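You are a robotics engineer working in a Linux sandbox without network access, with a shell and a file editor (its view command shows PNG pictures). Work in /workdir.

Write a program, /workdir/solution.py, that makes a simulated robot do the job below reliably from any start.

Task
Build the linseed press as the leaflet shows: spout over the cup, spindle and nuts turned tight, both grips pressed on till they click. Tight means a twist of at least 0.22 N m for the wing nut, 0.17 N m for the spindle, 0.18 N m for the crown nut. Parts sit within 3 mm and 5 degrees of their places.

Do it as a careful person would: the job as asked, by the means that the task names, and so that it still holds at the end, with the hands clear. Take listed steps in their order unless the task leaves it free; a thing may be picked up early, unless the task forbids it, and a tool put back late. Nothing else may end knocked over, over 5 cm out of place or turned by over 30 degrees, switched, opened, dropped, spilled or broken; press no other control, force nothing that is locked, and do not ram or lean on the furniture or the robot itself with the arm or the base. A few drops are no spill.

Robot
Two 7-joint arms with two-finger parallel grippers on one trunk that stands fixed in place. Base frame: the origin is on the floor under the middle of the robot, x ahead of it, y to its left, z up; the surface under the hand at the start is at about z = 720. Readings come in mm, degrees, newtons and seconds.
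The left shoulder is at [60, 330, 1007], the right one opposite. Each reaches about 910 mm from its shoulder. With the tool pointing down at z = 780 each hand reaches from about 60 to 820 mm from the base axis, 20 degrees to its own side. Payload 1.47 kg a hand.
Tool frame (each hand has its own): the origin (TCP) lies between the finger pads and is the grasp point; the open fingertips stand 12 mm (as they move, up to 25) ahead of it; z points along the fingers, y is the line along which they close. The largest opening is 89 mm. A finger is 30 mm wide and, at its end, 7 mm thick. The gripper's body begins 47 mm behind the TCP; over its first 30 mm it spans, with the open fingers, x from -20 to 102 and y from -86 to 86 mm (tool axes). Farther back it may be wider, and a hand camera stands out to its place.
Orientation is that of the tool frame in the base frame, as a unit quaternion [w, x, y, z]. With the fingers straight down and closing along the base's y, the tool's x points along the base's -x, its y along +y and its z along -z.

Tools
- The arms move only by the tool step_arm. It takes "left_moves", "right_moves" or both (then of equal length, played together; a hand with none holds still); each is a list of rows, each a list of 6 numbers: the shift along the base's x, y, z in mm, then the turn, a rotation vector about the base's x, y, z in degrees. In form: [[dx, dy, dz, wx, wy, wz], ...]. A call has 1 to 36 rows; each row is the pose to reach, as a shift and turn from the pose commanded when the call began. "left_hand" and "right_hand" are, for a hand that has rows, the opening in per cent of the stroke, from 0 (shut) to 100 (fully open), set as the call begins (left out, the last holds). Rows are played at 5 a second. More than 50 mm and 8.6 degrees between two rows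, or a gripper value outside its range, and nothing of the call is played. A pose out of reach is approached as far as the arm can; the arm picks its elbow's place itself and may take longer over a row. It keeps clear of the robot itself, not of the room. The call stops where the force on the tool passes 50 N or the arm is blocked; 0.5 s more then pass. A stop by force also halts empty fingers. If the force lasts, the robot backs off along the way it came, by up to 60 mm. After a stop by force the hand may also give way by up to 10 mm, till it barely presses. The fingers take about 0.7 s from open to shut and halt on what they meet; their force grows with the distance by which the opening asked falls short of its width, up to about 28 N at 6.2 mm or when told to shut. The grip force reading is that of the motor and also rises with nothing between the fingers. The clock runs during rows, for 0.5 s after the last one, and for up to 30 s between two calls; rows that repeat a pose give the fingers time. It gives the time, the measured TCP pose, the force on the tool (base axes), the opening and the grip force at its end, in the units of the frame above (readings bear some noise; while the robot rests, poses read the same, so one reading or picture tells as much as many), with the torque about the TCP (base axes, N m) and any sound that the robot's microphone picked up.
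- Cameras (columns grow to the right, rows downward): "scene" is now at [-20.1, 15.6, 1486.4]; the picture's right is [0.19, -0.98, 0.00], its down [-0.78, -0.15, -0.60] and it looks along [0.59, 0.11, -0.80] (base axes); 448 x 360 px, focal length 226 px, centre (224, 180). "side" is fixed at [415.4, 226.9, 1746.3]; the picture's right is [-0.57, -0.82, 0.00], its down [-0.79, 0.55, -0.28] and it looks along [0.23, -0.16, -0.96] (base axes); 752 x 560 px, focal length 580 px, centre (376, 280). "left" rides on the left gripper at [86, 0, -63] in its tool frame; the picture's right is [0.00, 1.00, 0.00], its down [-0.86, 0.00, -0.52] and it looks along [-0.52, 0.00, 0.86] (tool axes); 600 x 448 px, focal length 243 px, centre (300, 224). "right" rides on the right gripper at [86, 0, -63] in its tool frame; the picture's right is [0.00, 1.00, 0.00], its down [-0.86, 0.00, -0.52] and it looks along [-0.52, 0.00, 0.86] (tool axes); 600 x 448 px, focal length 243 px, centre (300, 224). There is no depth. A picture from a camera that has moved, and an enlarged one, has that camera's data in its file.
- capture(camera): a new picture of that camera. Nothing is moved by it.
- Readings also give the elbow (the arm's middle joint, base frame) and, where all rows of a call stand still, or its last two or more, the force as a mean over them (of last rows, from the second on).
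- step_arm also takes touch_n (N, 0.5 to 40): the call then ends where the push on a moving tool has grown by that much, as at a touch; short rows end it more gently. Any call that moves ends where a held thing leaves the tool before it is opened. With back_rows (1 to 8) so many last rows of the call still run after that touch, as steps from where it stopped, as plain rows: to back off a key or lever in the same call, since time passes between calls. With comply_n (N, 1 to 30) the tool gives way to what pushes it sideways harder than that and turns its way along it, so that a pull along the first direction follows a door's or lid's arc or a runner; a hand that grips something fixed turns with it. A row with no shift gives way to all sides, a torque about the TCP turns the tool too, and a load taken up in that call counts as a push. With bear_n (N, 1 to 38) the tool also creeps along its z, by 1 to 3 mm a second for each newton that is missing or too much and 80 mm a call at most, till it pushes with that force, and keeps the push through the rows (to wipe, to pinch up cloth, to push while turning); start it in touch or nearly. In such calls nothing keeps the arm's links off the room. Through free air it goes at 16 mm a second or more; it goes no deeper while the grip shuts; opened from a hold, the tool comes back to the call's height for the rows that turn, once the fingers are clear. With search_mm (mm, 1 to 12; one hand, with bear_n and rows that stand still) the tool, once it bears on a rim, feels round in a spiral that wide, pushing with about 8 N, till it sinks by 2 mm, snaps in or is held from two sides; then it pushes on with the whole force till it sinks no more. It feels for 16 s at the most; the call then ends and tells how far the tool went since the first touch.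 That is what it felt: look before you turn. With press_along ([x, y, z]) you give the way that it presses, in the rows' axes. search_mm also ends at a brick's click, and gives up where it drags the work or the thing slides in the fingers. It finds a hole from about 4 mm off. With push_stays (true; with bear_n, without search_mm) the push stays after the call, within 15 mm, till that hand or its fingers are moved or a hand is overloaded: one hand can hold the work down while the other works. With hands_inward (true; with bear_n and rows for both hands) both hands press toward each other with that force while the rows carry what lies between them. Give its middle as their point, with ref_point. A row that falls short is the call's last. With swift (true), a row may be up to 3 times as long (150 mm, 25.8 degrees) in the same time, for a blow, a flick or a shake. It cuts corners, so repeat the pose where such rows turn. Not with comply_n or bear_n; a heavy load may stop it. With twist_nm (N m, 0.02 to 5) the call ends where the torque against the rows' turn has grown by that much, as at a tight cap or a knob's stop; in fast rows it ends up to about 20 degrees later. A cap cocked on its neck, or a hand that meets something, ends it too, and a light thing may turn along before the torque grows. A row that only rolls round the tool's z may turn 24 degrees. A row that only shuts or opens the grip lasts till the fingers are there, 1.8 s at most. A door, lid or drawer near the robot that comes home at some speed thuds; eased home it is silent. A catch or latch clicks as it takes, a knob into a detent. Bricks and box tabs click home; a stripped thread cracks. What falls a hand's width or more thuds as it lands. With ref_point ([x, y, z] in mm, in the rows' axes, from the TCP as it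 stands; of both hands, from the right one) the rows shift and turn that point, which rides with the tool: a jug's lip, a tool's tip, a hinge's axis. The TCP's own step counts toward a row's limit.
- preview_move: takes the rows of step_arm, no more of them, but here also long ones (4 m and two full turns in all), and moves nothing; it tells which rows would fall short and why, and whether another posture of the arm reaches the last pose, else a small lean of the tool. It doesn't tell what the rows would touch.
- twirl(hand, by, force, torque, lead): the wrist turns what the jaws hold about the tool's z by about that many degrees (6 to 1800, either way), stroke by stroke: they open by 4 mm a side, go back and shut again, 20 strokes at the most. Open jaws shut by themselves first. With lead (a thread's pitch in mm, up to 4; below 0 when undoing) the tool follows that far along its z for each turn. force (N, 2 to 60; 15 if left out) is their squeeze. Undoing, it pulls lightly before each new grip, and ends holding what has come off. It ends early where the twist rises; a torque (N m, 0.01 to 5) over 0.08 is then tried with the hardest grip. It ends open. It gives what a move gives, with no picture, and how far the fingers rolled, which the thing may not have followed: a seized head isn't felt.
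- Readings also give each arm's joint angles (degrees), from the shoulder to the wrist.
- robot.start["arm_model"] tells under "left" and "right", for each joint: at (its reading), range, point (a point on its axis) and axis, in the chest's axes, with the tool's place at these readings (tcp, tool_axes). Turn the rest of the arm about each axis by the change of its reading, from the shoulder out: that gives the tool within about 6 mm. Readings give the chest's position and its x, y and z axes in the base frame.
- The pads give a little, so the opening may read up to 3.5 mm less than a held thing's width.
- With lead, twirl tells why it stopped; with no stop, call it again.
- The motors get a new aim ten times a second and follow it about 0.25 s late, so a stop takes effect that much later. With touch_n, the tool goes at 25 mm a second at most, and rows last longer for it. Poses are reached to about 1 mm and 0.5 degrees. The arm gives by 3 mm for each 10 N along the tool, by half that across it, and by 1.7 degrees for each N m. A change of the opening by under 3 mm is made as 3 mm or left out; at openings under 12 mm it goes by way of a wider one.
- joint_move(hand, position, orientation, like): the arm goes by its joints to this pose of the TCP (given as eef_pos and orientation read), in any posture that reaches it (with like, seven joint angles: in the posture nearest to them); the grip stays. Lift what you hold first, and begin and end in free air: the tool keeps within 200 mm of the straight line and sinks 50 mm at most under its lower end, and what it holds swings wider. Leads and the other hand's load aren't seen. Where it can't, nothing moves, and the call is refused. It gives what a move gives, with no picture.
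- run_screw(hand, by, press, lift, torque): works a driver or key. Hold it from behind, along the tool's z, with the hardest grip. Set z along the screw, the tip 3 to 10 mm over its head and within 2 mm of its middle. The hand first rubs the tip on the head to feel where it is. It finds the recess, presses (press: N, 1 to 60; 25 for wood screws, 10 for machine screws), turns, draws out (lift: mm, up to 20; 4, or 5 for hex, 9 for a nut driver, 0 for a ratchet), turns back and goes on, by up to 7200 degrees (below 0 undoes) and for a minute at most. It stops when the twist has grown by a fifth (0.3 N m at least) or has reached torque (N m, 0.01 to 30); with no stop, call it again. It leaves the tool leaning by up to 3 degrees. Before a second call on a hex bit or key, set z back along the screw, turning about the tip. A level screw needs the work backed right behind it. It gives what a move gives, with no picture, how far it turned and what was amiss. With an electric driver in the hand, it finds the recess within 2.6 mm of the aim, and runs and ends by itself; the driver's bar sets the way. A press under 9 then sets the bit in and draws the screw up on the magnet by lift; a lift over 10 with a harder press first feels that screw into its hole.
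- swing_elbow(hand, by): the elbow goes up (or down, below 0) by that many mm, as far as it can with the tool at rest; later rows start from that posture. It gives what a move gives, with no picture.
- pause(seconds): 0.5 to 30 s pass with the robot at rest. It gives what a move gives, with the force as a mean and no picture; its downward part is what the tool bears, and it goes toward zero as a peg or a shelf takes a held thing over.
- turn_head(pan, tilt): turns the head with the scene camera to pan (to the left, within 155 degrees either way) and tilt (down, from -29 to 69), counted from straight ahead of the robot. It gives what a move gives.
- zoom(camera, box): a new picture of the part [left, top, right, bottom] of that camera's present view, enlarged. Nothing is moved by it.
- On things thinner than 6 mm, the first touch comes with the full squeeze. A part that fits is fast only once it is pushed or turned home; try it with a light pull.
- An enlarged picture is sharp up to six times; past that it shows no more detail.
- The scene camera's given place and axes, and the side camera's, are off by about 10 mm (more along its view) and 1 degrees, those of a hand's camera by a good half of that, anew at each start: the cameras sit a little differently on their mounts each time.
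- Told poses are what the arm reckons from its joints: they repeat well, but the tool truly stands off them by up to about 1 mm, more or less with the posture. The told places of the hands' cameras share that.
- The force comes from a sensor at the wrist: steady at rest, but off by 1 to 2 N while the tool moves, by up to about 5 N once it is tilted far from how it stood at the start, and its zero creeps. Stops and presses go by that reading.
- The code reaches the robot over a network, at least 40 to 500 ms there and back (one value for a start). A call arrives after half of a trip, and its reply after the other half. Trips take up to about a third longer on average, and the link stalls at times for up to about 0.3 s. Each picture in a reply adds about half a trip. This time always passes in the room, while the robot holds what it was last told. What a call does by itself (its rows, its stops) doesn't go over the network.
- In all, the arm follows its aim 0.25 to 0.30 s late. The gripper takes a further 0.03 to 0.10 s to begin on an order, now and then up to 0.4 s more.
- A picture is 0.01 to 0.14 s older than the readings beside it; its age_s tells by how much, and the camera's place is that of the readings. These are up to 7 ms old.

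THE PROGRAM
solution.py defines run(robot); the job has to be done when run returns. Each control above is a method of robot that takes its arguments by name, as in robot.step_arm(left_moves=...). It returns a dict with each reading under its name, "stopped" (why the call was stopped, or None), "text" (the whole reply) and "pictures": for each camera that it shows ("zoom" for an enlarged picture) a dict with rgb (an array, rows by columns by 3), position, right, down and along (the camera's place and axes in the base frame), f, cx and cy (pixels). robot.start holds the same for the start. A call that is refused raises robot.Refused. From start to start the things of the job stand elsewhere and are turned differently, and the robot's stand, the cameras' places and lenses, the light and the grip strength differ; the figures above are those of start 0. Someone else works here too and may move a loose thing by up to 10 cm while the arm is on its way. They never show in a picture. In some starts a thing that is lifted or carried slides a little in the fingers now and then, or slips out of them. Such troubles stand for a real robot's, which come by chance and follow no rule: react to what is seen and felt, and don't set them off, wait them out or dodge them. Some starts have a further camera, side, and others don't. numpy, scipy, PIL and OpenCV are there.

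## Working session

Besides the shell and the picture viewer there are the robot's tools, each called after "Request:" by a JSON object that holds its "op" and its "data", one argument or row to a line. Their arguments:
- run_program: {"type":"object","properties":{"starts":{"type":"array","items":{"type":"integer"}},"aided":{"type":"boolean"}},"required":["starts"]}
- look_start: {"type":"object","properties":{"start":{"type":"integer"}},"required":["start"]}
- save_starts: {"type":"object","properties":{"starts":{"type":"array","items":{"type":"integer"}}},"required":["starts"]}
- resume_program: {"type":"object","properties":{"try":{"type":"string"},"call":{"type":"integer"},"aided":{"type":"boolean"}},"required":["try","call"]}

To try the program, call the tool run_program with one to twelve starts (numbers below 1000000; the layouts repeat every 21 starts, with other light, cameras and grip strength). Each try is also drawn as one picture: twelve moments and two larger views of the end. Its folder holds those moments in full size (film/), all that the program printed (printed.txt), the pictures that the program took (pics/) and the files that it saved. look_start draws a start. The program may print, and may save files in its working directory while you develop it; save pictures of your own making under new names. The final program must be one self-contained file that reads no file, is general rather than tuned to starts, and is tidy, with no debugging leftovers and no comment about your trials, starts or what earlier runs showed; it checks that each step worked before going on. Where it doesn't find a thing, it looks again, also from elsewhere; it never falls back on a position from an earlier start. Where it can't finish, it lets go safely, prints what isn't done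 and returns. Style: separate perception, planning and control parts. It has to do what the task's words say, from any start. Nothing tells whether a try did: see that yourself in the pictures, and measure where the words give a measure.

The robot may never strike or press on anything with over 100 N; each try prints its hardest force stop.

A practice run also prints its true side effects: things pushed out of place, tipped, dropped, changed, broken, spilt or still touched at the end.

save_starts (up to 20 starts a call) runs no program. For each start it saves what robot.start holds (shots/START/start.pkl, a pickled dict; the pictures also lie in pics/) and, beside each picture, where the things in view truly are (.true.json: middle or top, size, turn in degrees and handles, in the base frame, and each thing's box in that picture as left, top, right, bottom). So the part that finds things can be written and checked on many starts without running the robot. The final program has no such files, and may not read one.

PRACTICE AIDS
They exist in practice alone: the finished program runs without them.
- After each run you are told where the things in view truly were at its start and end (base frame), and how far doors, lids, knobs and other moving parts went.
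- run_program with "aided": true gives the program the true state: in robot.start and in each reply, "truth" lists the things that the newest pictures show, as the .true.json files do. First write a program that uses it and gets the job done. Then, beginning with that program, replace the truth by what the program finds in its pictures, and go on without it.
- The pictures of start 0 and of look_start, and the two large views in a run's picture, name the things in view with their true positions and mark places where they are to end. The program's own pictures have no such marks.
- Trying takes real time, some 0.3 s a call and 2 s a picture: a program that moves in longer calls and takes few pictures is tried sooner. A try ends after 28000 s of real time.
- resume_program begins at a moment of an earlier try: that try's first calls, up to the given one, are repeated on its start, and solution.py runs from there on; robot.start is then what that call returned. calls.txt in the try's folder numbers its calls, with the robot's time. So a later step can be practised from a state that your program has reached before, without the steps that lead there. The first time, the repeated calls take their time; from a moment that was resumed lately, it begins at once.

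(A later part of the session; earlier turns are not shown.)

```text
        '->', r[h + '_eef_pos'], 'F', r[h + '_contact_force'], *(('M', r[h + '_moment']) if norm(r[h + '_moment']) > .15 else ()), 'w', r[h + '_gripper_width'], *(('gf', r[h + '_gripper_force']) if h + '_hand' in k else ()),
        ^^^^^^^^^^^^^^^^^^^^^^^^^^^^^^^^^^^^^^^^^^^^^^^^^^^^^^^^^^^^^^^^^^^^^^^^^^^^^^^^^^^^^^^^^^^^^^^^^^^^^^^^^^^^^^^^^^^^^^^^^^^^^^^^^^^^^^^^^^^^^^^^^^^^^^^^^^^^^^^^^^^^^^^^^^^^^^^^^^^^^^^^^^^^^^^^^^^^^^^^^^^^^^^^^^^^^^^^
        np.round(r[h + '_joint angles']).astype(int).tolist() if name == 'joint_move' or r['stopped'] else '', 'STOP ' + r['stopped'].replace('the commanded pose is now the measured one', '').replace('the force on the tool changed by as much as was asked', 'touch').replace('stopped ', '') if r['stopped'] else '', ' | '.join(extra)[:400])
        ^^^^^^^^^^^^^^^^^^^^^^^^^^^^^^^^^^^^^^^^^^^^^^^^^^^^^^^^^^^^^^^^^^^^^^^^^^^^^^^^^^^^^^^^^^^^^^^^^^^^^^^^^^^^^^^^^^^^^^^^^^^^^^^^^^^^^^^^^^^^^^^^^^^^^^^^^^^^^^^^^^^^^^^^^^^^^^^^^^^^^^^^^^^^^^^^^^^^^^^^^^^^^^^^^^^^^^^^^^^^^^^^^^^^^^^^^^^^^^^^^^^^^^^^^^^^^^^^^^^^^^^^^^^^^^^^^^^^^^^^^^^^^^^^^^^^^^^^^^^^^^^^^^^^^^^^^^^^^^^^^^^^^^^^^^^
  File "solution.py", line 2988, in LOG
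    print(f"[{CALLS[0]}]", *a, file=_log)
    ~~~~~^^^^^^^^^^^^^^^^^^^^^^^^^^^^^^^^
TypeError: print() got an unexpected keyword argument 'file'

During handling of the above exception, another exception occurred:

Traceback (most recent call last):
  File "solution.py", line 3164, in run
    LOG(traceback.format_exc()); print(traceback.format_exc()[-150:])
    ~~~^^^^^^^^^^^^^^^^^^^^^^^^
  File "solution.py", line 2988, in LOG
    print(f"[{CALLS[0]}]", *a, file=_log)
    ~~~~~^^^^^^^^^^^^^^^^^^^^^^^^^^^^^^^^
TypeError: print() got an unexpected keyword argument 'file'

start 214: the program crashed; ended at 1 s after 1 calls; force stops 0; side effects: none; picture: runs/044_start214/film.png
truly, at the start (base frame, mm): press base middle [537.0, -55.0, 811.0], turned -90.0 degrees; catch cup middle [335.0, 260.0, 736.0], turned -119.0 degrees; drip pan middle [701.0, 10.0, 729.0], turned 96.0 degrees; drain plate middle [252.0, 193.0, 726.0], turned -63.0 degrees; cage ring middle [463.0, 167.0, 731.0], turned 78.0 degrees; cage ring middle [340.0, 108.0, 731.0], turned -49.0 degrees; cage ring middle [639.0, 122.0, 731.0], turned -72.0 degrees; linseed puck middle [728.0, 188.0, 732.0], turned 170.0 degrees; press piston middle [398.0, -70.0, 738.0], turned 136.0 degrees; crosshead middle [354.0, -199.0, 732.0], turned -104.0 degrees; pillar middle [684.0, -221.0, 794.0], turned -93.0 degrees; thick washer middle [536.0, -338.0, 723.0], turned -82.0 degrees; pillar middle [677.0, -341.0, 794.0], turned -93.0 degrees; thick washer middle [686.0, -88.0, 723.0], turned -127.0 degrees; turning bar middle [477.0, -246.0, 734.0], turned 30.0 degrees; wing nut middle [418.0, -321.0, 730.0], turned 12.0 degrees
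truly, at the end (base frame, mm): press base middle [537.0, -55.0, 811.0], turned -90.0 degrees; catch cup middle [335.0, 260.0, 736.0], turned -119.0 degrees; drip pan middle [701.0, 10.0, 729.0], turned 96.0 degrees; drain plate middle [252.0, 193.0, 726.0], turned -63.0 degrees; cage ring middle [463.0, 167.0, 731.0], turned 78.0 degrees; cage ring middle [340.0, 108.0, 731.0], turned -49.0 degrees; cage ring middle [639.0, 122.0, 731.0], turned -72.0 degrees; linseed puck middle [728.0, 188.0, 732.0], turned 170.0 degrees; press piston middle [398.0, -70.0, 738.0], turned 136.0 degrees; crosshead middle [354.0, -199.0, 732.0], turned -104.0 degrees; pillar middle [684.0, -221.0, 794.0], turned -93.0 degrees; thick washer middle [536.0, -338.0, 723.0], turned -82.0 degrees; pillar middle [677.0, -341.0, 794.0], turned -93.0 degrees; thick washer middle [686.0, -88.0, 723.0], turned -127.0 degrees; turning bar middle [477.0, -246.0, 734.0], turned 30.0 degrees; wing nut middle [418.0, -321.0, 730.0], turned 12.0 degrees
eadings = getattr(self.robot, control)(**arguments)
                    ~~~~~~~~~~~~~~~~~~~~~~~~~~~~^^^^^^^^^^^^^
  File "solution.py", line 3007, in g
    LOG(f"{r['t']:.1f}", name, h[0], f"{len(rows)}x{np.array(rows[-1])}" if rows else '', {a: (np.round(b, 1).tolist() if not isinstance(b, (str, bool)) else b) for a, b in kk.items()} or '',
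    ~~~^^^^^^^^^^^^^^^^^^^^^^^^^^^^^^^^^^^^^^^^^^^^^^^^^^^^^^^^^^^^^^^^^^^^^^^^^^^^^^^^^^^^^^^^^^^^^^^^^^^^^^^^^^^^^^^^^^^^^^^^^^^^^^^^^^^^^^^^^^^^^^^^^^^^^^^^^^^^^^^^^^^^^^^^^^^^^^^^^^^^^^^^
        '->', r[h + '_eef_pos'], 'F', r[h + '_contact_force'], *(('M', r[h + '_moment']) if norm(r[h + '_moment']) > .15 else ()), 'w', r[h + '_gripper_width'], *(('gf', r[h + '_gripper_force']) if h + '_hand' in k else ()),
        ^^^^^^^^^^^^^^^^^^^^^^^^^^^^^^^^^^^^^^^^^^^^^^^^^^^^^^^^^^^^^^^^^^^^^^^^^^^^^^^^^^^^^^^^^^^^^^^^^^^^^^^^^^^^^^^^^^^^^^^^^^^^^^^^^^^^^^^^^^^^^^^^^^^^^^^^^^^^^^^^^^^^^^^^^^^^^^^^^^^^^^^^^^^^^^^^^^^^^^^^^^^^^^^^^^^^^^^^
        np.round(r[h + '_joint angles']).astype(int).tolist() if name == 'joint_move' or r['stopped'] else '', 'STOP ' + r['stopped'].replace('the commanded pose is now the measured one', '').replace('the force on the tool changed by as much as was asked', 'touch').replace('stopped ', '') if r['stopped'] else '', ' | '.join(extra)[:400])
        ^^^^^^^^^^^^^^^^^^^^^^^^^^^^^^^^^^^^^^^^^^^^^^^^^^^^^^^^^^^^^^^^^^^^^^^^^^^^^^^^^^^^^^^^^^^^^^^^^^^^^^^^^^^^^^^^^^^^^^^^^^^^^^^^^^^^^^^^^^^^^^^^^^^^^^^^^^^^^^^^^^^^^^^^^^^^^^^^^^^^^^^^^^^^^^^^^^^^^^^^^^^^^^^^^^^^^^^^^^^^^^^^^^^^^^^^^^^^^^^^^^^^^^^^^^^^^^^^^^^^^^^^^^^^^^^^^^^^^^^^^^^^^^^^^^^^^^^^^^^^^^^^^^^^^^^^^^^^^^^^^^^^^^^^^^^
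  File "solution.py", line 2988, in LOG
    print(f"[{CALLS[0]}]", *a, file=_log)
    ~~~~~^^^^^^^^^^^^^^^^^^^^^^^^^^^^^^^^
TypeError: print() got an unexpected keyword argument 'file'

During handling of the above exception, another exception occurred:

Traceback (most recent call last):
  File "solution.py", line 3164, in run
    LOG(traceback.format_exc()); print(traceback.format_exc()[-150:])
    ~~~^^^^^^^^^^^^^^^^^^^^^^^^
  File "solution.py", line 2988, in LOG
    print(f"[{CALLS[0]}]", *a, file=_log)
    ~~~~~^^^^^^^^^^^^^^^^^^^^^^^^^^^^^^^^
TypeError: print() got an unexpected keyword argument 'file'

start 215: the program crashed; ended at 1 s after 1 calls; force stops 0; side effects: none; picture: runs/044_start215/film.png
truly, at the start (base frame, mm): press base middle [569.0, 43.0, 811.0], turned -91.0 degrees; catch cup middle [450.0, 272.0, 736.0], turned -147.0 degrees; drip pan middle [741.0, 189.0, 729.0], turned 174.0 degrees; drain plate middle [700.0, 390.0, 726.0], turned -176.0 degrees; cage ring middle [326.0, 230.0, 731.0], turned 92.0 degrees; cage ring middle [614.0, 244.0, 731.0], turned 67.0 degrees; cage ring middle [665.0, 467.0, 731.0], turned 167.0 degrees; linseed puck middle [517.0, 191.0, 732.0], turned 81.0 degrees; press piston middle [379.0, -215.0, 738.0], turned 125.0 degrees; crosshead middle [594.0, -212.0, 732.0], turned -50.0 degrees; pillar middle [710.0, -129.0, 794.0], turned -82.0 degrees; thick washer middle [648.0, -107.0, 723.0], turned 63.0 degrees; pillar middle [727.0, -247.0, 794.0], turned -82.0 degrees; thick washer middle [447.0, -99.0, 723.0], turned 20.0 degrees; turning bar middle [451.0, 26.0, 734.0], turned 90.0 degrees; wing nut middle [459.0, -199.0, 730.0], turned 141.0 degrees
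truly, at the end (base frame, mm): press base middle [569.0, 43.0, 811.0], turned -91.0 degrees; catch cup middle [450.0, 272.0, 736.0], turned -147.0 degrees; drip pan middle [741.0, 189.0, 729.0], turned 174.0 degrees; drain plate middle [700.0, 390.0, 726.0], turned -176.0 degrees; cage ring middle [326.0, 230.0, 731.0], turned 92.0 degrees; cage ring middle [614.0, 244.0, 731.0], turned 67.0 degrees; cage ring middle [665.0, 467.0, 731.0], turned 167.0 degrees; linseed puck middle [517.0, 191.0, 732.0], turned 81.0 degrees; press piston middle [379.0, -215.0, 738.0], turned 125.0 degrees; crosshead middle [594.0, -212.0, 732.0], turned -50.0 degrees; pillar middle [710.0, -129.0, 794.0], turned -82.0 degrees; thick washer middle [648.0, -107.0, 723.0], turned 63.0 degrees; pillar middle [727.0, -247.0, 794.0], turned -82.0 degrees; thick washer middle [447.0, -99.0, 723.0], turned 20.0 degrees; turning bar middle [451.0, 26.0, 734.0], turned 90.0 degrees; wing nut middle [459.0, -199.0, 730.0], turned 141.0 degrees
eadings = getattr(self.robot, control)(**arguments)
                    ~~~~~~~~~~~~~~~~~~~~~~~~~~~~^^^^^^^^^^^^^
  File "solution.py", line 3007, in g
    LOG(f"{r['t']:.1f}", name, h[0], f"{len(rows)}x{np.array(rows[-1])}" if rows else '', {a: (np.round(b, 1).tolist() if not isinstance(b, (str, bool)) else b) for a, b in kk.items()} or '',
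    ~~~^^^^^^^^^^^^^^^^^^^^^^^^^^^^^^^^^^^^^^^^^^^^^^^^^^^^^^^^^^^^^^^^^^^^^^^^^^^^^^^^^^^^^^^^^^^^^^^^^^^^^^^^^^^^^^^^^^^^^^^^^^^^^^^^^^^^^^^^^^^^^^^^^^^^^^^^^^^^^^^^^^^^^^^^^^^^^^^^^^^^^^^^
        '->', r[h + '_eef_pos'], 'F', r[h + '_contact_force'], *(('M', r[h + '_moment']) if norm(r[h + '_moment']) > .15 else ()), 'w', r[h + '_gripper_width'], *(('gf', r[h + '_gripper_force']) if h + '_hand' in k else ()),
        ^^^^^^^^^^^^^^^^^^^^^^^^^^^^^^^^^^^^^^^^^^^^^^^^^^^^^^^^^^^^^^^^^^^^^^^^^^^^^^^^^^^^^^^^^^^^^^^^^^^^^^^^^^^^^^^^^^^^^^^^^^^^^^^^^^^^^^^^^^^^^^^^^^^^^^^^^^^^^^^^^^^^^^^^^^^^^^^^^^^^^^^^^^^^^^^^^^^^^^^^^^^^^^^^^^^^^^^^
        np.round(r[h + '_joint angles']).astype(int).tolist() if name == 'joint_move' or r['stopped'] else '', 'STOP ' + r['stopped'].replace('the commanded pose is now the measured one', '').replace('the force on the tool changed by as much as was asked', 'touch').replace('stopped ', '') if r['stopped'] else '', ' | '.join(extra)[:400])
        ^^^^^^^^^^^^^^^^^^^^^^^^^^^^^^^^^^^^^^^^^^^^^^^^^^^^^^^^^^^^^^^^^^^^^^^^^^^^^^^^^^^^^^^^^^^^^^^^^^^^^^^^^^^^^^^^^^^^^^^^^^^^^^^^^^^^^^^^^^^^^^^^^^^^^^^^^^^^^^^^^^^^^^^^^^^^^^^^^^^^^^^^^^^^^^^^^^^^^^^^^^^^^^^^^^^^^^^^^^^^^^^^^^^^^^^^^^^^^^^^^^^^^^^^^^^^^^^^^^^^^^^^^^^^^^^^^^^^^^^^^^^^^^^^^^^^^^^^^^^^^^^^^^^^^^^^^^^^^^^^^^^^^^^^^^^
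  File "solution.py", line 2988, in LOG
    print(f"[{CALLS[0]}]", *a, file=_log)
    ~~~~~^^^^^^^^^^^^^^^^^^^^^^^^^^^^^^^^
TypeError: print() got an unexpected keyword argument 'file'

During handling of the above exception, another exception occurred:

Traceback (most recent call last):
  File "solution.py", line 3164, in run
    LOG(traceback.format_exc()); print(traceback.format_exc()[-150:])
    ~~~^^^^^^^^^^^^^^^^^^^^^^^^
  File "solution.py", line 2988, in LOG
    print(f"[{CALLS[0]}]", *a, file=_log)
    ~~~~~^^^^^^^^^^^^^^^^^^^^^^^^^^^^^^^^
TypeError: print() got an unexpected keyword argument 'file'

start 219: the program crashed; ended at 2 s after 1 calls; force stops 0; side effects: none; picture: runs/044_start219/film.png
truly, at the start (base frame, mm): press base middle [587.0, 45.0, 811.0], turned -90.0 degrees; catch cup middle [585.0, 199.0, 736.0], turned -116.0 degrees; drip pan middle [755.0, 230.0, 729.0], turned -41.0 degrees; drain plate middle [517.0, 275.0, 726.0], turned -5.0 degrees; cage ring middle [661.0, 412.0, 731.0], turned 70.0 degrees; cage ring middle [379.0, 370.0, 731.0], turned 55.0 degrees; cage ring middle [762.0, 408.0, 731.0], turned -124.0 degrees; linseed puck middle [617.0, 293.0, 732.0], turned -39.0 degrees; press piston middle [720.0, 27.0, 738.0], turned -134.0 degrees; crosshead middle [651.0, -191.0, 732.0], turned -81.0 degrees; pillar middle [733.0, -137.0, 794.0], turned -81.0 degrees; thick washer middle [747.0, -75.0, 723.0], turned -157.0 degrees; pillar middle [751.0, -256.0, 794.0], turned -81.0 degrees; thick washer middle [353.0, -317.0, 723.0], turned 148.0 degrees; turning bar middle [783.0, 41.0, 734.0], turned -90.0 degrees; wing nut middle [464.0, -125.0, 730.0], turned -105.0 degrees
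truly, at the end (base frame, mm): press base middle [587.0, 45.0, 811.0], turned -90.0 degrees; catch cup middle [585.0, 199.0, 736.0], turned -116.0 degrees; drip pan middle [755.0, 230.0, 729.0], turned -41.0 degrees; drain plate middle [517.0, 275.0, 726.0], turned -5.0 degrees; cage ring middle [661.0, 412.0, 731.0], turned 70.0 degrees; cage ring middle [379.0, 370.0, 731.0], turned 55.0 degrees; cage ring middle [762.0, 408.0, 731.0], turned -124.0 degrees; linseed puck middle [617.0, 293.0, 732.0], turned -39.0 degrees; press piston middle [720.0, 27.0, 738.0], turned -134.0 degrees; crosshead middle [651.0, -191.0, 732.0], turned -81.0 degrees; pillar middle [733.0, -137.0, 794.0], turned -81.0 degrees; thick washer middle [747.0, -75.0, 723.0], turned -157.0 degrees; pillar middle [751.0, -256.0, 794.0], turned -81.0 degrees; thick washer middle [353.0, -317.0, 723.0], turned 148.0 degrees; turning bar middle [783.0, 41.0, 734.0], turned -90.0 degrees; wing nut middle [464.0, -125.0, 730.0], turned -105.0 degrees
eadings = getattr(self.robot, control)(**arguments)
                    ~~~~~~~~~~~~~~~~~~~~~~~~~~~~^^^^^^^^^^^^^
  File "solution.py", line 3007, in g
    LOG(f"{r['t']:.1f}", name, h[0], f"{len(rows)}x{np.array(rows[-1])}" if rows else '', {a: (np.round(b, 1).tolist() if not isinstance(b, (str, bool)) else b) for a, b in kk.items()} or '',
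    ~~~^^^^^^^^^^^^^^^^^^^^^^^^^^^^^^^^^^^^^^^^^^^^^^^^^^^^^^^^^^^^^^^^^^^^^^^^^^^^^^^^^^^^^^^^^^^^^^^^^^^^^^^^^^^^^^^^^^^^^^^^^^^^^^^^^^^^^^^^^^^^^^^^^^^^^^^^^^^^^^^^^^^^^^^^^^^^^^^^^^^^^^^^
        '->', r[h + '_eef_pos'], 'F', r[h + '_contact_force'], *(('M', r[h + '_moment']) if norm(r[h + '_moment']) > .15 else ()), 'w', r[h + '_gripper_width'], *(('gf', r[h + '_gripper_force']) if h + '_hand' in k else ()),
        ^^^^^^^^^^^^^^^^^^^^^^^^^^^^^^^^^^^^^^^^^^^^^^^^^^^^^^^^^^^^^^^^^^^^^^^^^^^^^^^^^^^^^^^^^^^^^^^^^^^^^^^^^^^^^^^^^^^^^^^^^^^^^^^^^^^^^^^^^^^^^^^^^^^^^^^^^^^^^^^^^^^^^^^^^^^^^^^^^^^^^^^^^^^^^^^^^^^^^^^^^^^^^^^^^^^^^^^^
        np.round(r[h + '_joint angles']).astype(int).tolist() if name == 'joint_move' or r['stopped'] else '', 'STOP ' + r['stopped'].replace('the commanded pose is now the measured one', '').replace('the force on the tool changed by as much as was asked', 'touch').replace('stopped ', '') if r['stopped'] else '', ' | '.join(extra)[:400])
        ^^^^^^^^^^^^^^^^^^^^^^^^^^^^^^^^^^^^^^^^^^^^^^^^^^^^^^^^^^^^^^^^^^^^^^^^^^^^^^^^^^^^^^^^^^^^^^^^^^^^^^^^^^^^^^^^^^^^^^^^^^^^^^^^^^^^^^^^^^^^^^^^^^^^^^^^^^^^^^^^^^^^^^^^^^^^^^^^^^^^^^^^^^^^^^^^^^^^^^^^^^^^^^^^^^^^^^^^^^^^^^^^^^^^^^^^^^^^^^^^^^^^^^^^^^^^^^^^^^^^^^^^^^^^^^^^^^^^^^^^^^^^^^^^^^^^^^^^^^^^^^^^^^^^^^^^^^^^^^^^^^^^^^^^^^^
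  File "solution.py", line 2988, in LOG
    print(f"[{CALLS[0]}]", *a, file=_log)
    ~~~~~^^^^^^^^^^^^^^^^^^^^^^^^^^^^^^^^
TypeError: print() got an unexpected keyword argument 'file'

During handling of the above exception, another exception occurred:

Traceback (most recent call last):
  File "solution.py", line 3164, in run
    LOG(traceback.format_exc()); print(traceback.format_exc()[-150:])
    ~~~^^^^^^^^^^^^^^^^^^^^^^^^
  File "solution.py", line 2988, in LOG
    print(f"[{CALLS[0]}]", *a, file=_log)
    ~~~~~^^^^^^^^^^^^^^^^^^^^^^^^^^^^^^^^
TypeError: print() got an unexpected keyword argument 'file'

start 220: the program crashed; ended at 1 s after 1 calls; force stops 0; side effects: none; picture: runs/044_start220/film.png
truly, at the start (base frame, mm): press base middle [585.0, -62.0, 811.0], turned -89.0 degrees; catch cup middle [353.0, 242.0, 736.0], turned 78.0 degrees; drip pan middle [723.0, 231.0, 729.0], turned 129.0 degrees; drain plate middle [484.0, 380.0, 726.0], turned 161.0 degrees; cage ring middle [798.0, -20.0, 731.0], turned 95.0 degrees; cage ring middle [788.0, 80.0, 731.0], turned 18.0 degrees; cage ring middle [381.0, 48.0, 731.0], turned -113.0 degrees; linseed puck middle [534.0, 198.0, 732.0], turned 101.0 degrees; press piston middle [720.0, -83.0, 738.0], turned 5.0 degrees; crosshead middle [557.0, -259.0, 732.0], turned -112.0 degrees; pillar middle [749.0, -217.0, 794.0], turned -93.0 degrees; thick washer middle [640.0, -334.0, 723.0], turned -150.0 degrees; pillar middle [743.0, -336.0, 794.0], turned -93.0 degrees; thick washer middle [649.0, -233.0, 723.0], turned -79.0 degrees; turning bar middle [373.0, -142.0, 734.0], turned -65.0 degrees; wing nut middle [816.0, -206.0, 730.0], turned 123.0 degrees
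truly, at the end (base frame, mm): press base middle [585.0, -62.0, 811.0], turned -89.0 degrees; catch cup middle [353.0, 242.0, 736.0], turned 78.0 degrees; drip pan middle [723.0, 231.0, 729.0], turned 129.0 degrees; drain plate middle [484.0, 380.0, 726.0], turned 161.0 degrees; cage ring middle [798.0, -20.0, 731.0], turned 95.0 degrees; cage ring middle [788.0, 80.0, 731.0], turned 18.0 degrees; cage ring middle [381.0, 48.0, 731.0], turned -113.0 degrees; linseed puck middle [534.0, 198.0, 732.0], turned 101.0 degrees; press piston middle [720.0, -83.0, 738.0], turned 5.0 degrees; crosshead middle [557.0, -259.0, 732.0], turned -112.0 degrees; pillar middle [749.0, -217.0, 794.0], turned -93.0 degrees; thick washer middle [640.0, -334.0, 723.0], turned -150.0 degrees; pillar middle [743.0, -336.0, 794.0], turned -93.0 degrees; thick washer middle [649.0, -233.0, 723.0], turned -79.0 degrees; turning bar middle [373.0, -142.0, 734.0], turned -65.0 degrees; wing nut middle [816.0, -206.0, 730.0], turned 123.0 degrees
eadings = getattr(self.robot, control)(**arguments)
                    ~~~~~~~~~~~~~~~~~~~~~~~~~~~~^^^^^^^^^^^^^
  File "solution.py", line 3007, in g
    LOG(f"{r['t']:.1f}", name, h[0], f"{len(rows)}x{np.array(rows[-1])}" if rows else '', {a: (np.round(b, 1).tolist() if not isinstance(b, (str, bool)) else b) for a, b in kk.items()} or '',
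    ~~~^^^^^^^^^^^^^^^^^^^^^^^^^^^^^^^^^^^^^^^^^^^^^^^^^^^^^^^^^^^^^^^^^^^^^^^^^^^^^^^^^^^^^^^^^^^^^^^^^^^^^^^^^^^^^^^^^^^^^^^^^^^^^^^^^^^^^^^^^^^^^^^^^^^^^^^^^^^^^^^^^^^^^^^^^^^^^^^^^^^^^^^^
        '->', r[h + '_eef_pos'], 'F', r[h + '_contact_force'], *(('M', r[h + '_moment']) if norm(r[h + '_moment']) > .15 else ()), 'w', r[h + '_gripper_width'], *(('gf', r[h + '_gripper_force']) if h + '_hand' in k else ()),
        ^^^^^^^^^^^^^^^^^^^^^^^^^^^^^^^^^^^^^^^^^^^^^^^^^^^^^^^^^^^^^^^^^^^^^^^^^^^^^^^^^^^^^^^^^^^^^^^^^^^^^^^^^^^^^^^^^^^^^^^^^^^^^^^^^^^^^^^^^^^^^^^^^^^^^^^^^^^^^^^^^^^^^^^^^^^^^^^^^^^^^^^^^^^^^^^^^^^^^^^^^^^^^^^^^^^^^^^^
        np.round(r[h + '_joint angles']).astype(int).tolist() if name == 'joint_move' or r['stopped'] else '', 'STOP ' + r['stopped'].replace('the commanded pose is now the measured one', '').replace('the force on the tool changed by as much as was asked', 'touch').replace('stopped ', '') if r['stopped'] else '', ' | '.join(extra)[:400])
        ^^^^^^^^^^^^^^^^^^^^^^^^^^^^^^^^^^^^^^^^^^^^^^^^^^^^^^^^^^^^^^^^^^^^^^^^^^^^^^^^^^^^^^^^^^^^^^^^^^^^^^^^^^^^^^^^^^^^^^^^^^^^^^^^^^^^^^^^^^^^^^^^^^^^^^^^^^^^^^^^^^^^^^^^^^^^^^^^^^^^^^^^^^^^^^^^^^^^^^^^^^^^^^^^^^^^^^^^^^^^^^^^^^^^^^^^^^^^^^^^^^^^^^^^^^^^^^^^^^^^^^^^^^^^^^^^^^^^^^^^^^^^^^^^^^^^^^^^^^^^^^^^^^^^^^^^^^^^^^^^^^^^^^^^^^^
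  File "solution.py", line 2988, in LOG
    print(f"[{CALLS[0]}]", *a, file=_log)
    ~~~~~^^^^^^^^^^^^^^^^^^^^^^^^^^^^^^^^
TypeError: print() got an unexpected keyword argument 'file'

During handling of the above exception, another exception occurred:

Traceback (most recent call last):
  File "solution.py", line 3164, in run
    LOG(traceback.format_exc()); print(traceback.format_exc()[-150:])
    ~~~^^^^^^^^^^^^^^^^^^^^^^^^
  File "solution.py", line 2988, in LOG
    print(f"[{CALLS[0]}]", *a, file=_log)
    ~~~~~^^^^^^^^^^^^^^^^^^^^^^^^^^^^^^^^
TypeError: print() got an unexpected keyword argument 'file'

start 223: the program crashed; ended at 1 s after 1 calls; force stops 0; side effects: none; picture: runs/044_start223/film.png
truly, at the start (base frame, mm): press base middle [587.0, -55.0, 811.0], turned -90.0 degrees; catch cup middle [526.0, 297.0, 736.0], turned -5.0 degrees; drip pan middle [756.0, 49.0, 729.0], turned -11.0 degrees; drain plate middle [750.0, 329.0, 726.0], turned -3.0 degrees; cage ring middle [457.0, 58.0, 731.0], turned 84.0 degrees; cage ring middle [577.0, 126.0, 731.0], turned -138.0 degrees; cage ring middle [661.0, 261.0, 731.0], turned 160.0 degrees; linseed puck middle [767.0, 234.0, 732.0], turned -5.0 degrees; press piston middle [427.0, -31.0, 738.0], turned -119.0 degrees; crosshead middle [622.0, -254.0, 732.0], turned -75.0 degrees; pillar middle [727.0, -210.0, 794.0], turned -90.0 degrees; thick washer middle [454.0, -276.0, 723.0], turned 80.0 degrees; pillar middle [727.0, -330.0, 794.0], turned -90.0 degrees; thick washer middle [373.0, -382.0, 723.0], turned 140.0 degrees; turning bar middle [838.0, -135.0, 734.0], turned 177.0 degrees; wing nut middle [718.0, -148.0, 730.0], turned -107.0 degrees
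truly, at the end (base frame, mm): press base middle [587.0, -55.0, 811.0], turned -90.0 degrees; catch cup middle [526.0, 297.0, 736.0], turned -5.0 degrees; drip pan middle [756.0, 49.0, 729.0], turned -11.0 degrees; drain plate middle [750.0, 329.0, 726.0], turned -3.0 degrees; cage ring middle [457.0, 58.0, 731.0], turned 84.0 degrees; cage ring middle [577.0, 126.0, 731.0], turned -138.0 degrees; cage ring middle [661.0, 261.0, 731.0], turned 160.0 degrees; linseed puck middle [767.0, 234.0, 732.0], turned -5.0 degrees; press piston middle [427.0, -31.0, 738.0], turned -119.0 degrees; crosshead middle [622.0, -254.0, 732.0], turned -75.0 degrees; pillar middle [727.0, -210.0, 794.0], turned -90.0 degrees; thick washer middle [454.0, -276.0, 723.0], turned 80.0 degrees; pillar middle [727.0, -330.0, 794.0], turned -90.0 degrees; thick washer middle [373.0, -382.0, 723.0], turned 140.0 degrees; turning bar middle [838.0, -135.0, 734.0], turned 177.0 degrees; wing nut middle [718.0, -148.0, 730.0], turned -107.0 degrees
eadings = getattr(self.robot, control)(**arguments)
                    ~~~~~~~~~~~~~~~~~~~~~~~~~~~~^^^^^^^^^^^^^
  File "solution.py", line 3007, in g
    LOG(f"{r['t']:.1f}", name, h[0], f"{len(rows)}x{np.array(rows[-1])}" if rows else '', {a: (np.round(b, 1).tolist() if not isinstance(b, (str, bool)) else b) for a, b in kk.items()} or '',
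    ~~~^^^^^^^^^^^^^^^^^^^^^^^^^^^^^^^^^^^^^^^^^^^^^^^^^^^^^^^^^^^^^^^^^^^^^^^^^^^^^^^^^^^^^^^^^^^^^^^^^^^^^^^^^^^^^^^^^^^^^^^^^^^^^^^^^^^^^^^^^^^^^^^^^^^^^^^^^^^^^^^^^^^^^^^^^^^^^^^^^^^^^^^^
        '->', r[h + '_eef_pos'], 'F', r[h + '_contact_force'], *(('M', r[h + '_moment']) if norm(r[h + '_moment']) > .15 else ()), 'w', r[h + '_gripper_width'], *(('gf', r[h + '_gripper_force']) if h + '_hand' in k else ()),
        ^^^^^^^^^^^^^^^^^^^^^^^^^^^^^^^^^^^^^^^^^^^^^^^^^^^^^^^^^^^^^^^^^^^^^^^^^^^^^^^^^^^^^^^^^^^^^^^^^^^^^^^^^^^^^^^^^^^^^^^^^^^^^^^^^^^^^^^^^^^^^^^^^^^^^^^^^^^^^^^^^^^^^^^^^^^^^^^^^^^^^^^^^^^^^^^^^^^^^^^^^^^^^^^^^^^^^^^^
        np.round(r[h + '_joint angles']).astype(int).tolist() if name == 'joint_move' or r['stopped'] else '', 'STOP ' + r['stopped'].replace('the commanded pose is now the measured one', '').replace('the force on the tool changed by as much as was asked', 'touch').replace('stopped ', '') if r['stopped'] else '', ' | '.join(extra)[:400])
        ^^^^^^^^^^^^^^^^^^^^^^^^^^^^^^^^^^^^^^^^^^^^^^^^^^^^^^^^^^^^^^^^^^^^^^^^^^^^^^^^^^^^^^^^^^^^^^^^^^^^^^^^^^^^^^^^^^^^^^^^^^^^^^^^^^^^^^^^^^^^^^^^^^^^^^^^^^^^^^^^^^^^^^^^^^^^^^^^^^^^^^^^^^^^^^^^^^^^^^^^^^^^^^^^^^^^^^^^^^^^^^^^^^^^^^^^^^^^^^^^^^^^^^^^^^^^^^^^^^^^^^^^^^^^^^^^^^^^^^^^^^^^^^^^^^^^^^^^^^^^^^^^^^^^^^^^^^^^^^^^^^^^^^^^^^^
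  File "solution.py", line 2988, in LOG
    print(f"[{CALLS[0]}]", *a, file=_log)
    ~~~~~^^^^^^^^^^^^^^^^^^^^^^^^^^^^^^^^
TypeError: print() got an unexpected keyword argument 'file'

During handling of the above exception, another exception occurred:

Traceback (most recent call last):
  File "solution.py", line 3164, in run
    LOG(traceback.format_exc()); print(traceback.format_exc()[-150:])
    ~~~^^^^^^^^^^^^^^^^^^^^^^^^
  File "solution.py", line 2988, in LOG
    print(f"[{CALLS[0]}]", *a, file=_log)
    ~~~~~^^^^^^^^^^^^^^^^^^^^^^^^^^^^^^^^
TypeError: print() got an unexpected keyword argument 'file'

start 224: the program crashed; ended at 2 s after 1 calls; force stops 0; side effects: none; picture: runs/044_start224/film.png
truly, at the start (base frame, mm): press base middle [599.0, -55.0, 811.0], turned -89.0 degrees; catch cup middle [806.0, 120.0, 736.0], turned -16.0 degrees; drip pan middle [770.0, -35.0, 729.0], turned -105.0 degrees; drain plate middle [518.0, 267.0, 726.0], turned 107.0 degrees; cage ring middle [609.0, 366.0, 731.0], turned -45.0 degrees; cage ring middle [591.0, 164.0, 731.0], turned -95.0 degrees; cage ring middle [745.0, 221.0, 731.0], turned -131.0 degrees; linseed puck middle [619.0, 284.0, 732.0], turned -90.0 degrees; press piston middle [835.0, -247.0, 738.0], turned -22.0 degrees; crosshead middle [333.0, -235.0, 732.0], turned -89.0 degrees; pillar middle [702.0, -240.0, 794.0], turned -99.0 degrees; thick washer middle [415.0, -119.0, 723.0], turned 179.0 degrees; pillar middle [684.0, -359.0, 794.0], turned -99.0 degrees; thick washer middle [429.0, -311.0, 723.0], turned 15.0 degrees; turning bar middle [602.0, -260.0, 734.0], turned -100.0 degrees; wing nut middle [726.0, -130.0, 730.0], turned -111.0 degrees
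truly, at the end (base frame, mm): press base middle [599.0, -55.0, 811.0], turned -89.0 degrees; catch cup middle [806.0, 120.0, 736.0], turned -16.0 degrees; drip pan middle [770.0, -35.0, 729.0], turned -105.0 degrees; drain plate middle [518.0, 267.0, 726.0], turned 107.0 degrees; cage ring middle [609.0, 366.0, 731.0], turned -45.0 degrees; cage ring middle [591.0, 164.0, 731.0], turned -95.0 degrees; cage ring middle [745.0, 221.0, 731.0], turned -131.0 degrees; linseed puck middle [619.0, 284.0, 732.0], turned -90.0 degrees; press piston middle [835.0, -247.0, 738.0], turned -22.0 degrees; crosshead middle [333.0, -235.0, 732.0], turned -89.0 degrees; pillar middle [702.0, -240.0, 794.0], turned -99.0 degrees; thick washer middle [415.0, -119.0, 723.0], turned 179.0 degrees; pillar middle [684.0, -359.0, 794.0], turned -99.0 degrees; thick washer middle [429.0, -311.0, 723.0], turned 15.0 degrees; turning bar middle [602.0, -260.0, 734.0], turned -100.0 degrees; wing nut middle [726.0, -130.0, 730.0], turned -111.0 degrees
eadings = getattr(self.robot, control)(**arguments)
                    ~~~~~~~~~~~~~~~~~~~~~~~~~~~~^^^^^^^^^^^^^
  File "solution.py", line 3007, in g
    LOG(f"{r['t']:.1f}", name, h[0], f"{len(rows)}x{np.array(rows[-1])}" if rows else '', {a: (np.round(b, 1).tolist() if not isinstance(b, (str, bool)) else b) for a, b in kk.items()} or '',
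    ~~~^^^^^^^^^^^^^^^^^^^^^^^^^^^^^^^^^^^^^^^^^^^^^^^^^^^^^^^^^^^^^^^^^^^^^^^^^^^^^^^^^^^^^^^^^^^^^^^^^^^^^^^^^^^^^^^^^^^^^^^^^^^^^^^^^^^^^^^^^^^^^^^^^^^^^^^^^^^^^^^^^^^^^^^^^^^^^^^^^^^^^^^^
        '->', r[h + '_eef_pos'], 'F', r[h + '_contact_force'], *(('M', r[h + '_moment']) if norm(r[h + '_moment']) > .15 else ()), 'w', r[h + '_gripper_width'], *(('gf', r[h + '_gripper_force']) if h + '_hand' in k else ()),
        ^^^^^^^^^^^^^^^^^^^^^^^^^^^^^^^^^^^^^^^^^^^^^^^^^^^^^^^^^^^^^^^^^^^^^^^^^^^^^^^^^^^^^^^^^^^^^^^^^^^^^^^^^^^^^^^^^^^^^^^^^^^^^^^^^^^^^^^^^^^^^^^^^^^^^^^^^^^^^^^^^^^^^^^^^^^^^^^^^^^^^^^^^^^^^^^^^^^^^^^^^^^^^^^^^^^^^^^^
        np.round(r[h + '_joint angles']).astype(int).tolist() if name == 'joint_move' or r['stopped'] else '', 'STOP ' + r['stopped'].replace('the commanded pose is now the measured one', '').replace('the force on the tool changed by as much as was asked', 'touch').replace('stopped ', '') if r['stopped'] else '', ' | '.join(extra)[:400])
        ^^^^^^^^^^^^^^^^^^^^^^^^^^^^^^^^^^^^^^^^^^^^^^^^^^^^^^^^^^^^^^^^^^^^^^^^^^^^^^^^^^^^^^^^^^^^^^^^^^^^^^^^^^^^^^^^^^^^^^^^^^^^^^^^^^^^^^^^^^^^^^^^^^^^^^^^^^^^^^^^^^^^^^^^^^^^^^^^^^^^^^^^^^^^^^^^^^^^^^^^^^^^^^^^^^^^^^^^^^^^^^^^^^^^^^^^^^^^^^^^^^^^^^^^^^^^^^^^^^^^^^^^^^^^^^^^^^^^^^^^^^^^^^^^^^^^^^^^^^^^^^^^^^^^^^^^^^^^^^^^^^^^^^^^^^^
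  File "solution.py", line 2988, in LOG
    print(f"[{CALLS[0]}]", *a, file=_log)
    ~~~~~^^^^^^^^^^^^^^^^^^^^^^^^^^^^^^^^
TypeError: print() got an unexpected keyword argument 'file'

During handling of the above exception, another exception occurred:

Traceback (most recent call last):
  File "solution.py", line 3164, in run
    LOG(traceback.format_exc()); print(traceback.format_exc()[-150:])
    ~~~^^^^^^^^^^^^^^^^^^^^^^^^
  File "solution.py", line 2988, in LOG
    print(f"[{CALLS[0]}]", *a, file=_log)
    ~~~~~^^^^^^^^^^^^^^^^^^^^^^^^^^^^^^^^
TypeError: print() got an unexpected keyword argument 'file'

start 226: the program crashed; ended at 1 s after 1 calls; force stops 0; side effects: none; picture: runs/044_start226/film.png
truly, at the start (base frame, mm): press base middle [537.0, -5.0, 811.0], turned -90.0 degrees; catch cup middle [404.0, 127.0, 736.0], turned 137.0 degrees; drip pan middle [722.0, 116.0, 729.0], turned -173.0 degrees; drain plate middle [413.0, 371.0, 726.0], turned 165.0 degrees; cage ring middle [513.0, 255.0, 731.0], turned 179.0 degrees; cage ring middle [612.0, 236.0, 731.0], turned -82.0 degrees; cage ring middle [643.0, 361.0, 731.0], turned 112.0 degrees; linseed puck middle [344.0, -41.0, 732.0], turned -99.0 degrees; press piston middle [516.0, -260.0, 738.0], turned 44.0 degrees; crosshead middle [397.0, -157.0, 732.0], turned 165.0 degrees; pillar middle [663.0, -154.0, 794.0], turned -102.0 degrees; thick washer middle [417.0, -72.0, 723.0], turned -46.0 degrees; pillar middle [637.0, -271.0, 794.0], turned -102.0 degrees; thick washer middle [297.0, -304.0, 723.0], turned 5.0 degrees; turning bar middle [742.0, -94.0, 734.0], turned 100.0 degrees; wing nut middle [764.0, -249.0, 730.0], turned 140.0 degrees
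truly, at the end (base frame, mm): press base middle [537.0, -5.0, 811.0], turned -90.0 degrees; catch cup middle [404.0, 127.0, 736.0], turned 137.0 degrees; drip pan middle [722.0, 116.0, 729.0], turned -173.0 degrees; drain plate middle [413.0, 371.0, 726.0], turned 165.0 degrees; cage ring middle [513.0, 255.0, 731.0], turned 179.0 degrees; cage ring middle [612.0, 236.0, 731.0], turned -82.0 degrees; cage ring middle [643.0, 361.0, 731.0], turned 112.0 degrees; linseed puck middle [344.0, -41.0, 732.0], turned -99.0 degrees; press piston middle [516.0, -260.0, 738.0], turned 44.0 degrees; crosshead middle [397.0, -157.0, 732.0], turned 165.0 degrees; pillar middle [663.0, -154.0, 794.0], turned -102.0 degrees; thick washer middle [417.0, -72.0, 723.0], turned -46.0 degrees; pillar middle [637.0, -271.0, 794.0], turned -102.0 degrees; thick washer middle [297.0, -304.0, 723.0], turned 5.0 degrees; turning bar middle [742.0, -94.0, 734.0], turned 100.0 degrees; wing nut middle [764.0, -249.0, 730.0], turned 140.0 degrees
eadings = getattr(self.robot, control)(**arguments)
                    ~~~~~~~~~~~~~~~~~~~~~~~~~~~~^^^^^^^^^^^^^
  File "solution.py", line 3007, in g
    LOG(f"{r['t']:.1f}", name, h[0], f"{len(rows)}x{np.array(rows[-1])}" if rows else '', {a: (np.round(b, 1).tolist() if not isinstance(b, (str, bool)) else b) for a, b in kk.items()} or '',
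    ~~~^^^^^^^^^^^^^^^^^^^^^^^^^^^^^^^^^^^^^^^^^^^^^^^^^^^^^^^^^^^^^^^^^^^^^^^^^^^^^^^^^^^^^^^^^^^^^^^^^^^^^^^^^^^^^^^^^^^^^^^^^^^^^^^^^^^^^^^^^^^^^^^^^^^^^^^^^^^^^^^^^^^^^^^^^^^^^^^^^^^^^^^^
        '->', r[h + '_eef_pos'], 'F', r[h + '_contact_force'], *(('M', r[h + '_moment']) if norm(r[h + '_moment']) > .15 else ()), 'w', r[h + '_gripper_width'], *(('gf', r[h + '_gripper_force']) if h + '_hand' in k else ()),
        ^^^^^^^^^^^^^^^^^^^^^^^^^^^^^^^^^^^^^^^^^^^^^^^^^^^^^^^^^^^^^^^^^^^^^^^^^^^^^^^^^^^^^^^^^^^^^^^^^^^^^^^^^^^^^^^^^^^^^^^^^^^^^^^^^^^^^^^^^^^^^^^^^^^^^^^^^^^^^^^^^^^^^^^^^^^^^^^^^^^^^^^^^^^^^^^^^^^^^^^^^^^^^^^^^^^^^^^^
        np.round(r[h + '_joint angles']).astype(int).tolist() if name == 'joint_move' or r['stopped'] else '', 'STOP ' + r['stopped'].replace('the commanded pose is now the measured one', '').replace('the force on the tool changed by as much as was asked', 'touch').replace('stopped ', '') if r['stopped'] else '', ' | '.join(extra)[:400])
        ^^^^^^^^^^^^^^^^^^^^^^^^^^^^^^^^^^^^^^^^^^^^^^^^^^^^^^^^^^^^^^^^^^^^^^^^^^^^^^^^^^^^^^^^^^^^^^^^^^^^^^^^^^^^^^^^^^^^^^^^^^^^^^^^^^^^^^^^^^^^^^^^^^^^^^^^^^^^^^^^^^^^^^^^^^^^^^^^^^^^^^^^^^^^^^^^^^^^^^^^^^^^^^^^^^^^^^^^^^^^^^^^^^^^^^^^^^^^^^^^^^^^^^^^^^^^^^^^^^^^^^^^^^^^^^^^^^^^^^^^^^^^^^^^^^^^^^^^^^^^^^^^^^^^^^^^^^^^^^^^^^^^^^^^^^^
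  File "solution.py", line 2988, in LOG
    print(f"[{CALLS[0]}]", *a, file=_log)
    ~~~~~^^^^^^^^^^^^^^^^^^^^^^^^^^^^^^^^
TypeError: print() got an unexpected keyword argument 'file'

During handling of the above exception, another exception occurred:

Traceback (most recent call last):
  File "solution.py", line 3164, in run
    LOG(traceback.format_exc()); print(traceback.format_exc()[-150:])
    ~~~^^^^^^^^^^^^^^^^^^^^^^^^
  File "solution.py", line 2988, in LOG
    print(f"[{CALLS[0]}]", *a, file=_log)
    ~~~~~^^^^^^^^^^^^^^^^^^^^^^^^^^^^^^^^
TypeError: print() got an unexpected keyword argument 'file'

start 227: the program crashed; ended at 1 s after 1 calls; force stops 0; side effects: none; picture: runs/044_start227/film.png
truly, at the start (base frame, mm): press base middle [600.0, -55.0, 811.0], turned 174.0 degrees; catch cup middle [738.0, 244.0, 736.0], turned -47.0 degrees; drip pan middle [735.0, 124.0, 729.0], turned -38.0 degrees; drain plate middle [342.0, 235.0, 726.0], turned 62.0 degrees; cage ring middle [595.0, 260.0, 731.0], turned -31.0 degrees; cage ring middle [771.0, -36.0, 731.0], turned -55.0 degrees; cage ring middle [734.0, 336.0, 731.0], turned 148.0 degrees; linseed puck middle [450.0, 242.0, 732.0], turned 28.0 degrees; press piston middle [430.0, -138.0, 738.0], turned 113.0 degrees; crosshead middle [616.0, -296.0, 732.0], turned -107.0 degrees; pillar middle [736.0, -202.0, 794.0], turned -99.0 degrees; thick washer middle [861.0, -130.0, 723.0], turned -24.0 degrees; pillar middle [717.0, -320.0, 794.0], turned -99.0 degrees; thick washer middle [839.0, -375.0, 723.0], turned -132.0 degrees; turning bar middle [920.0, -277.0, 734.0], turned 110.0 degrees; wing nut middle [822.0, -220.0, 730.0], turned -98.0 degrees
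truly, at the end (base frame, mm): press base middle [600.0, -55.0, 811.0], turned 174.0 degrees; catch cup middle [738.0, 244.0, 736.0], turned -47.0 degrees; drip pan middle [735.0, 124.0, 729.0], turned -38.0 degrees; drain plate middle [342.0, 235.0, 726.0], turned 62.0 degrees; cage ring middle [595.0, 260.0, 731.0], turned -31.0 degrees; cage ring middle [771.0, -36.0, 731.0], turned -55.0 degrees; cage ring middle [734.0, 336.0, 731.0], turned 148.0 degrees; linseed puck middle [450.0, 242.0, 732.0], turned 28.0 degrees; press piston middle [430.0, -138.0, 738.0], turned 113.0 degrees; crosshead middle [616.0, -296.0, 732.0], turned -107.0 degrees; pillar middle [736.0, -202.0, 794.0], turned -99.0 degrees; thick washer middle [861.0, -130.0, 723.0], turned -24.0 degrees; pillar middle [717.0, -320.0, 794.0], turned -99.0 degrees; thick washer middle [839.0, -375.0, 723.0], turned -132.0 degrees; turning bar middle [920.0, -277.0, 734.0], turned 110.0 degrees; wing nut middle [822.0, -220.0, 730.0], turned -98.0 degrees
eadings = getattr(self.robot, control)(**arguments)
                    ~~~~~~~~~~~~~~~~~~~~~~~~~~~~^^^^^^^^^^^^^
  File "solution.py", line 3007, in g
    LOG(f"{r['t']:.1f}", name, h[0], f"{len(rows)}x{np.array(rows[-1])}" if rows else '', {a: (np.round(b, 1).tolist() if not isinstance(b, (str, bool)) else b) for a, b in kk.items()} or '',
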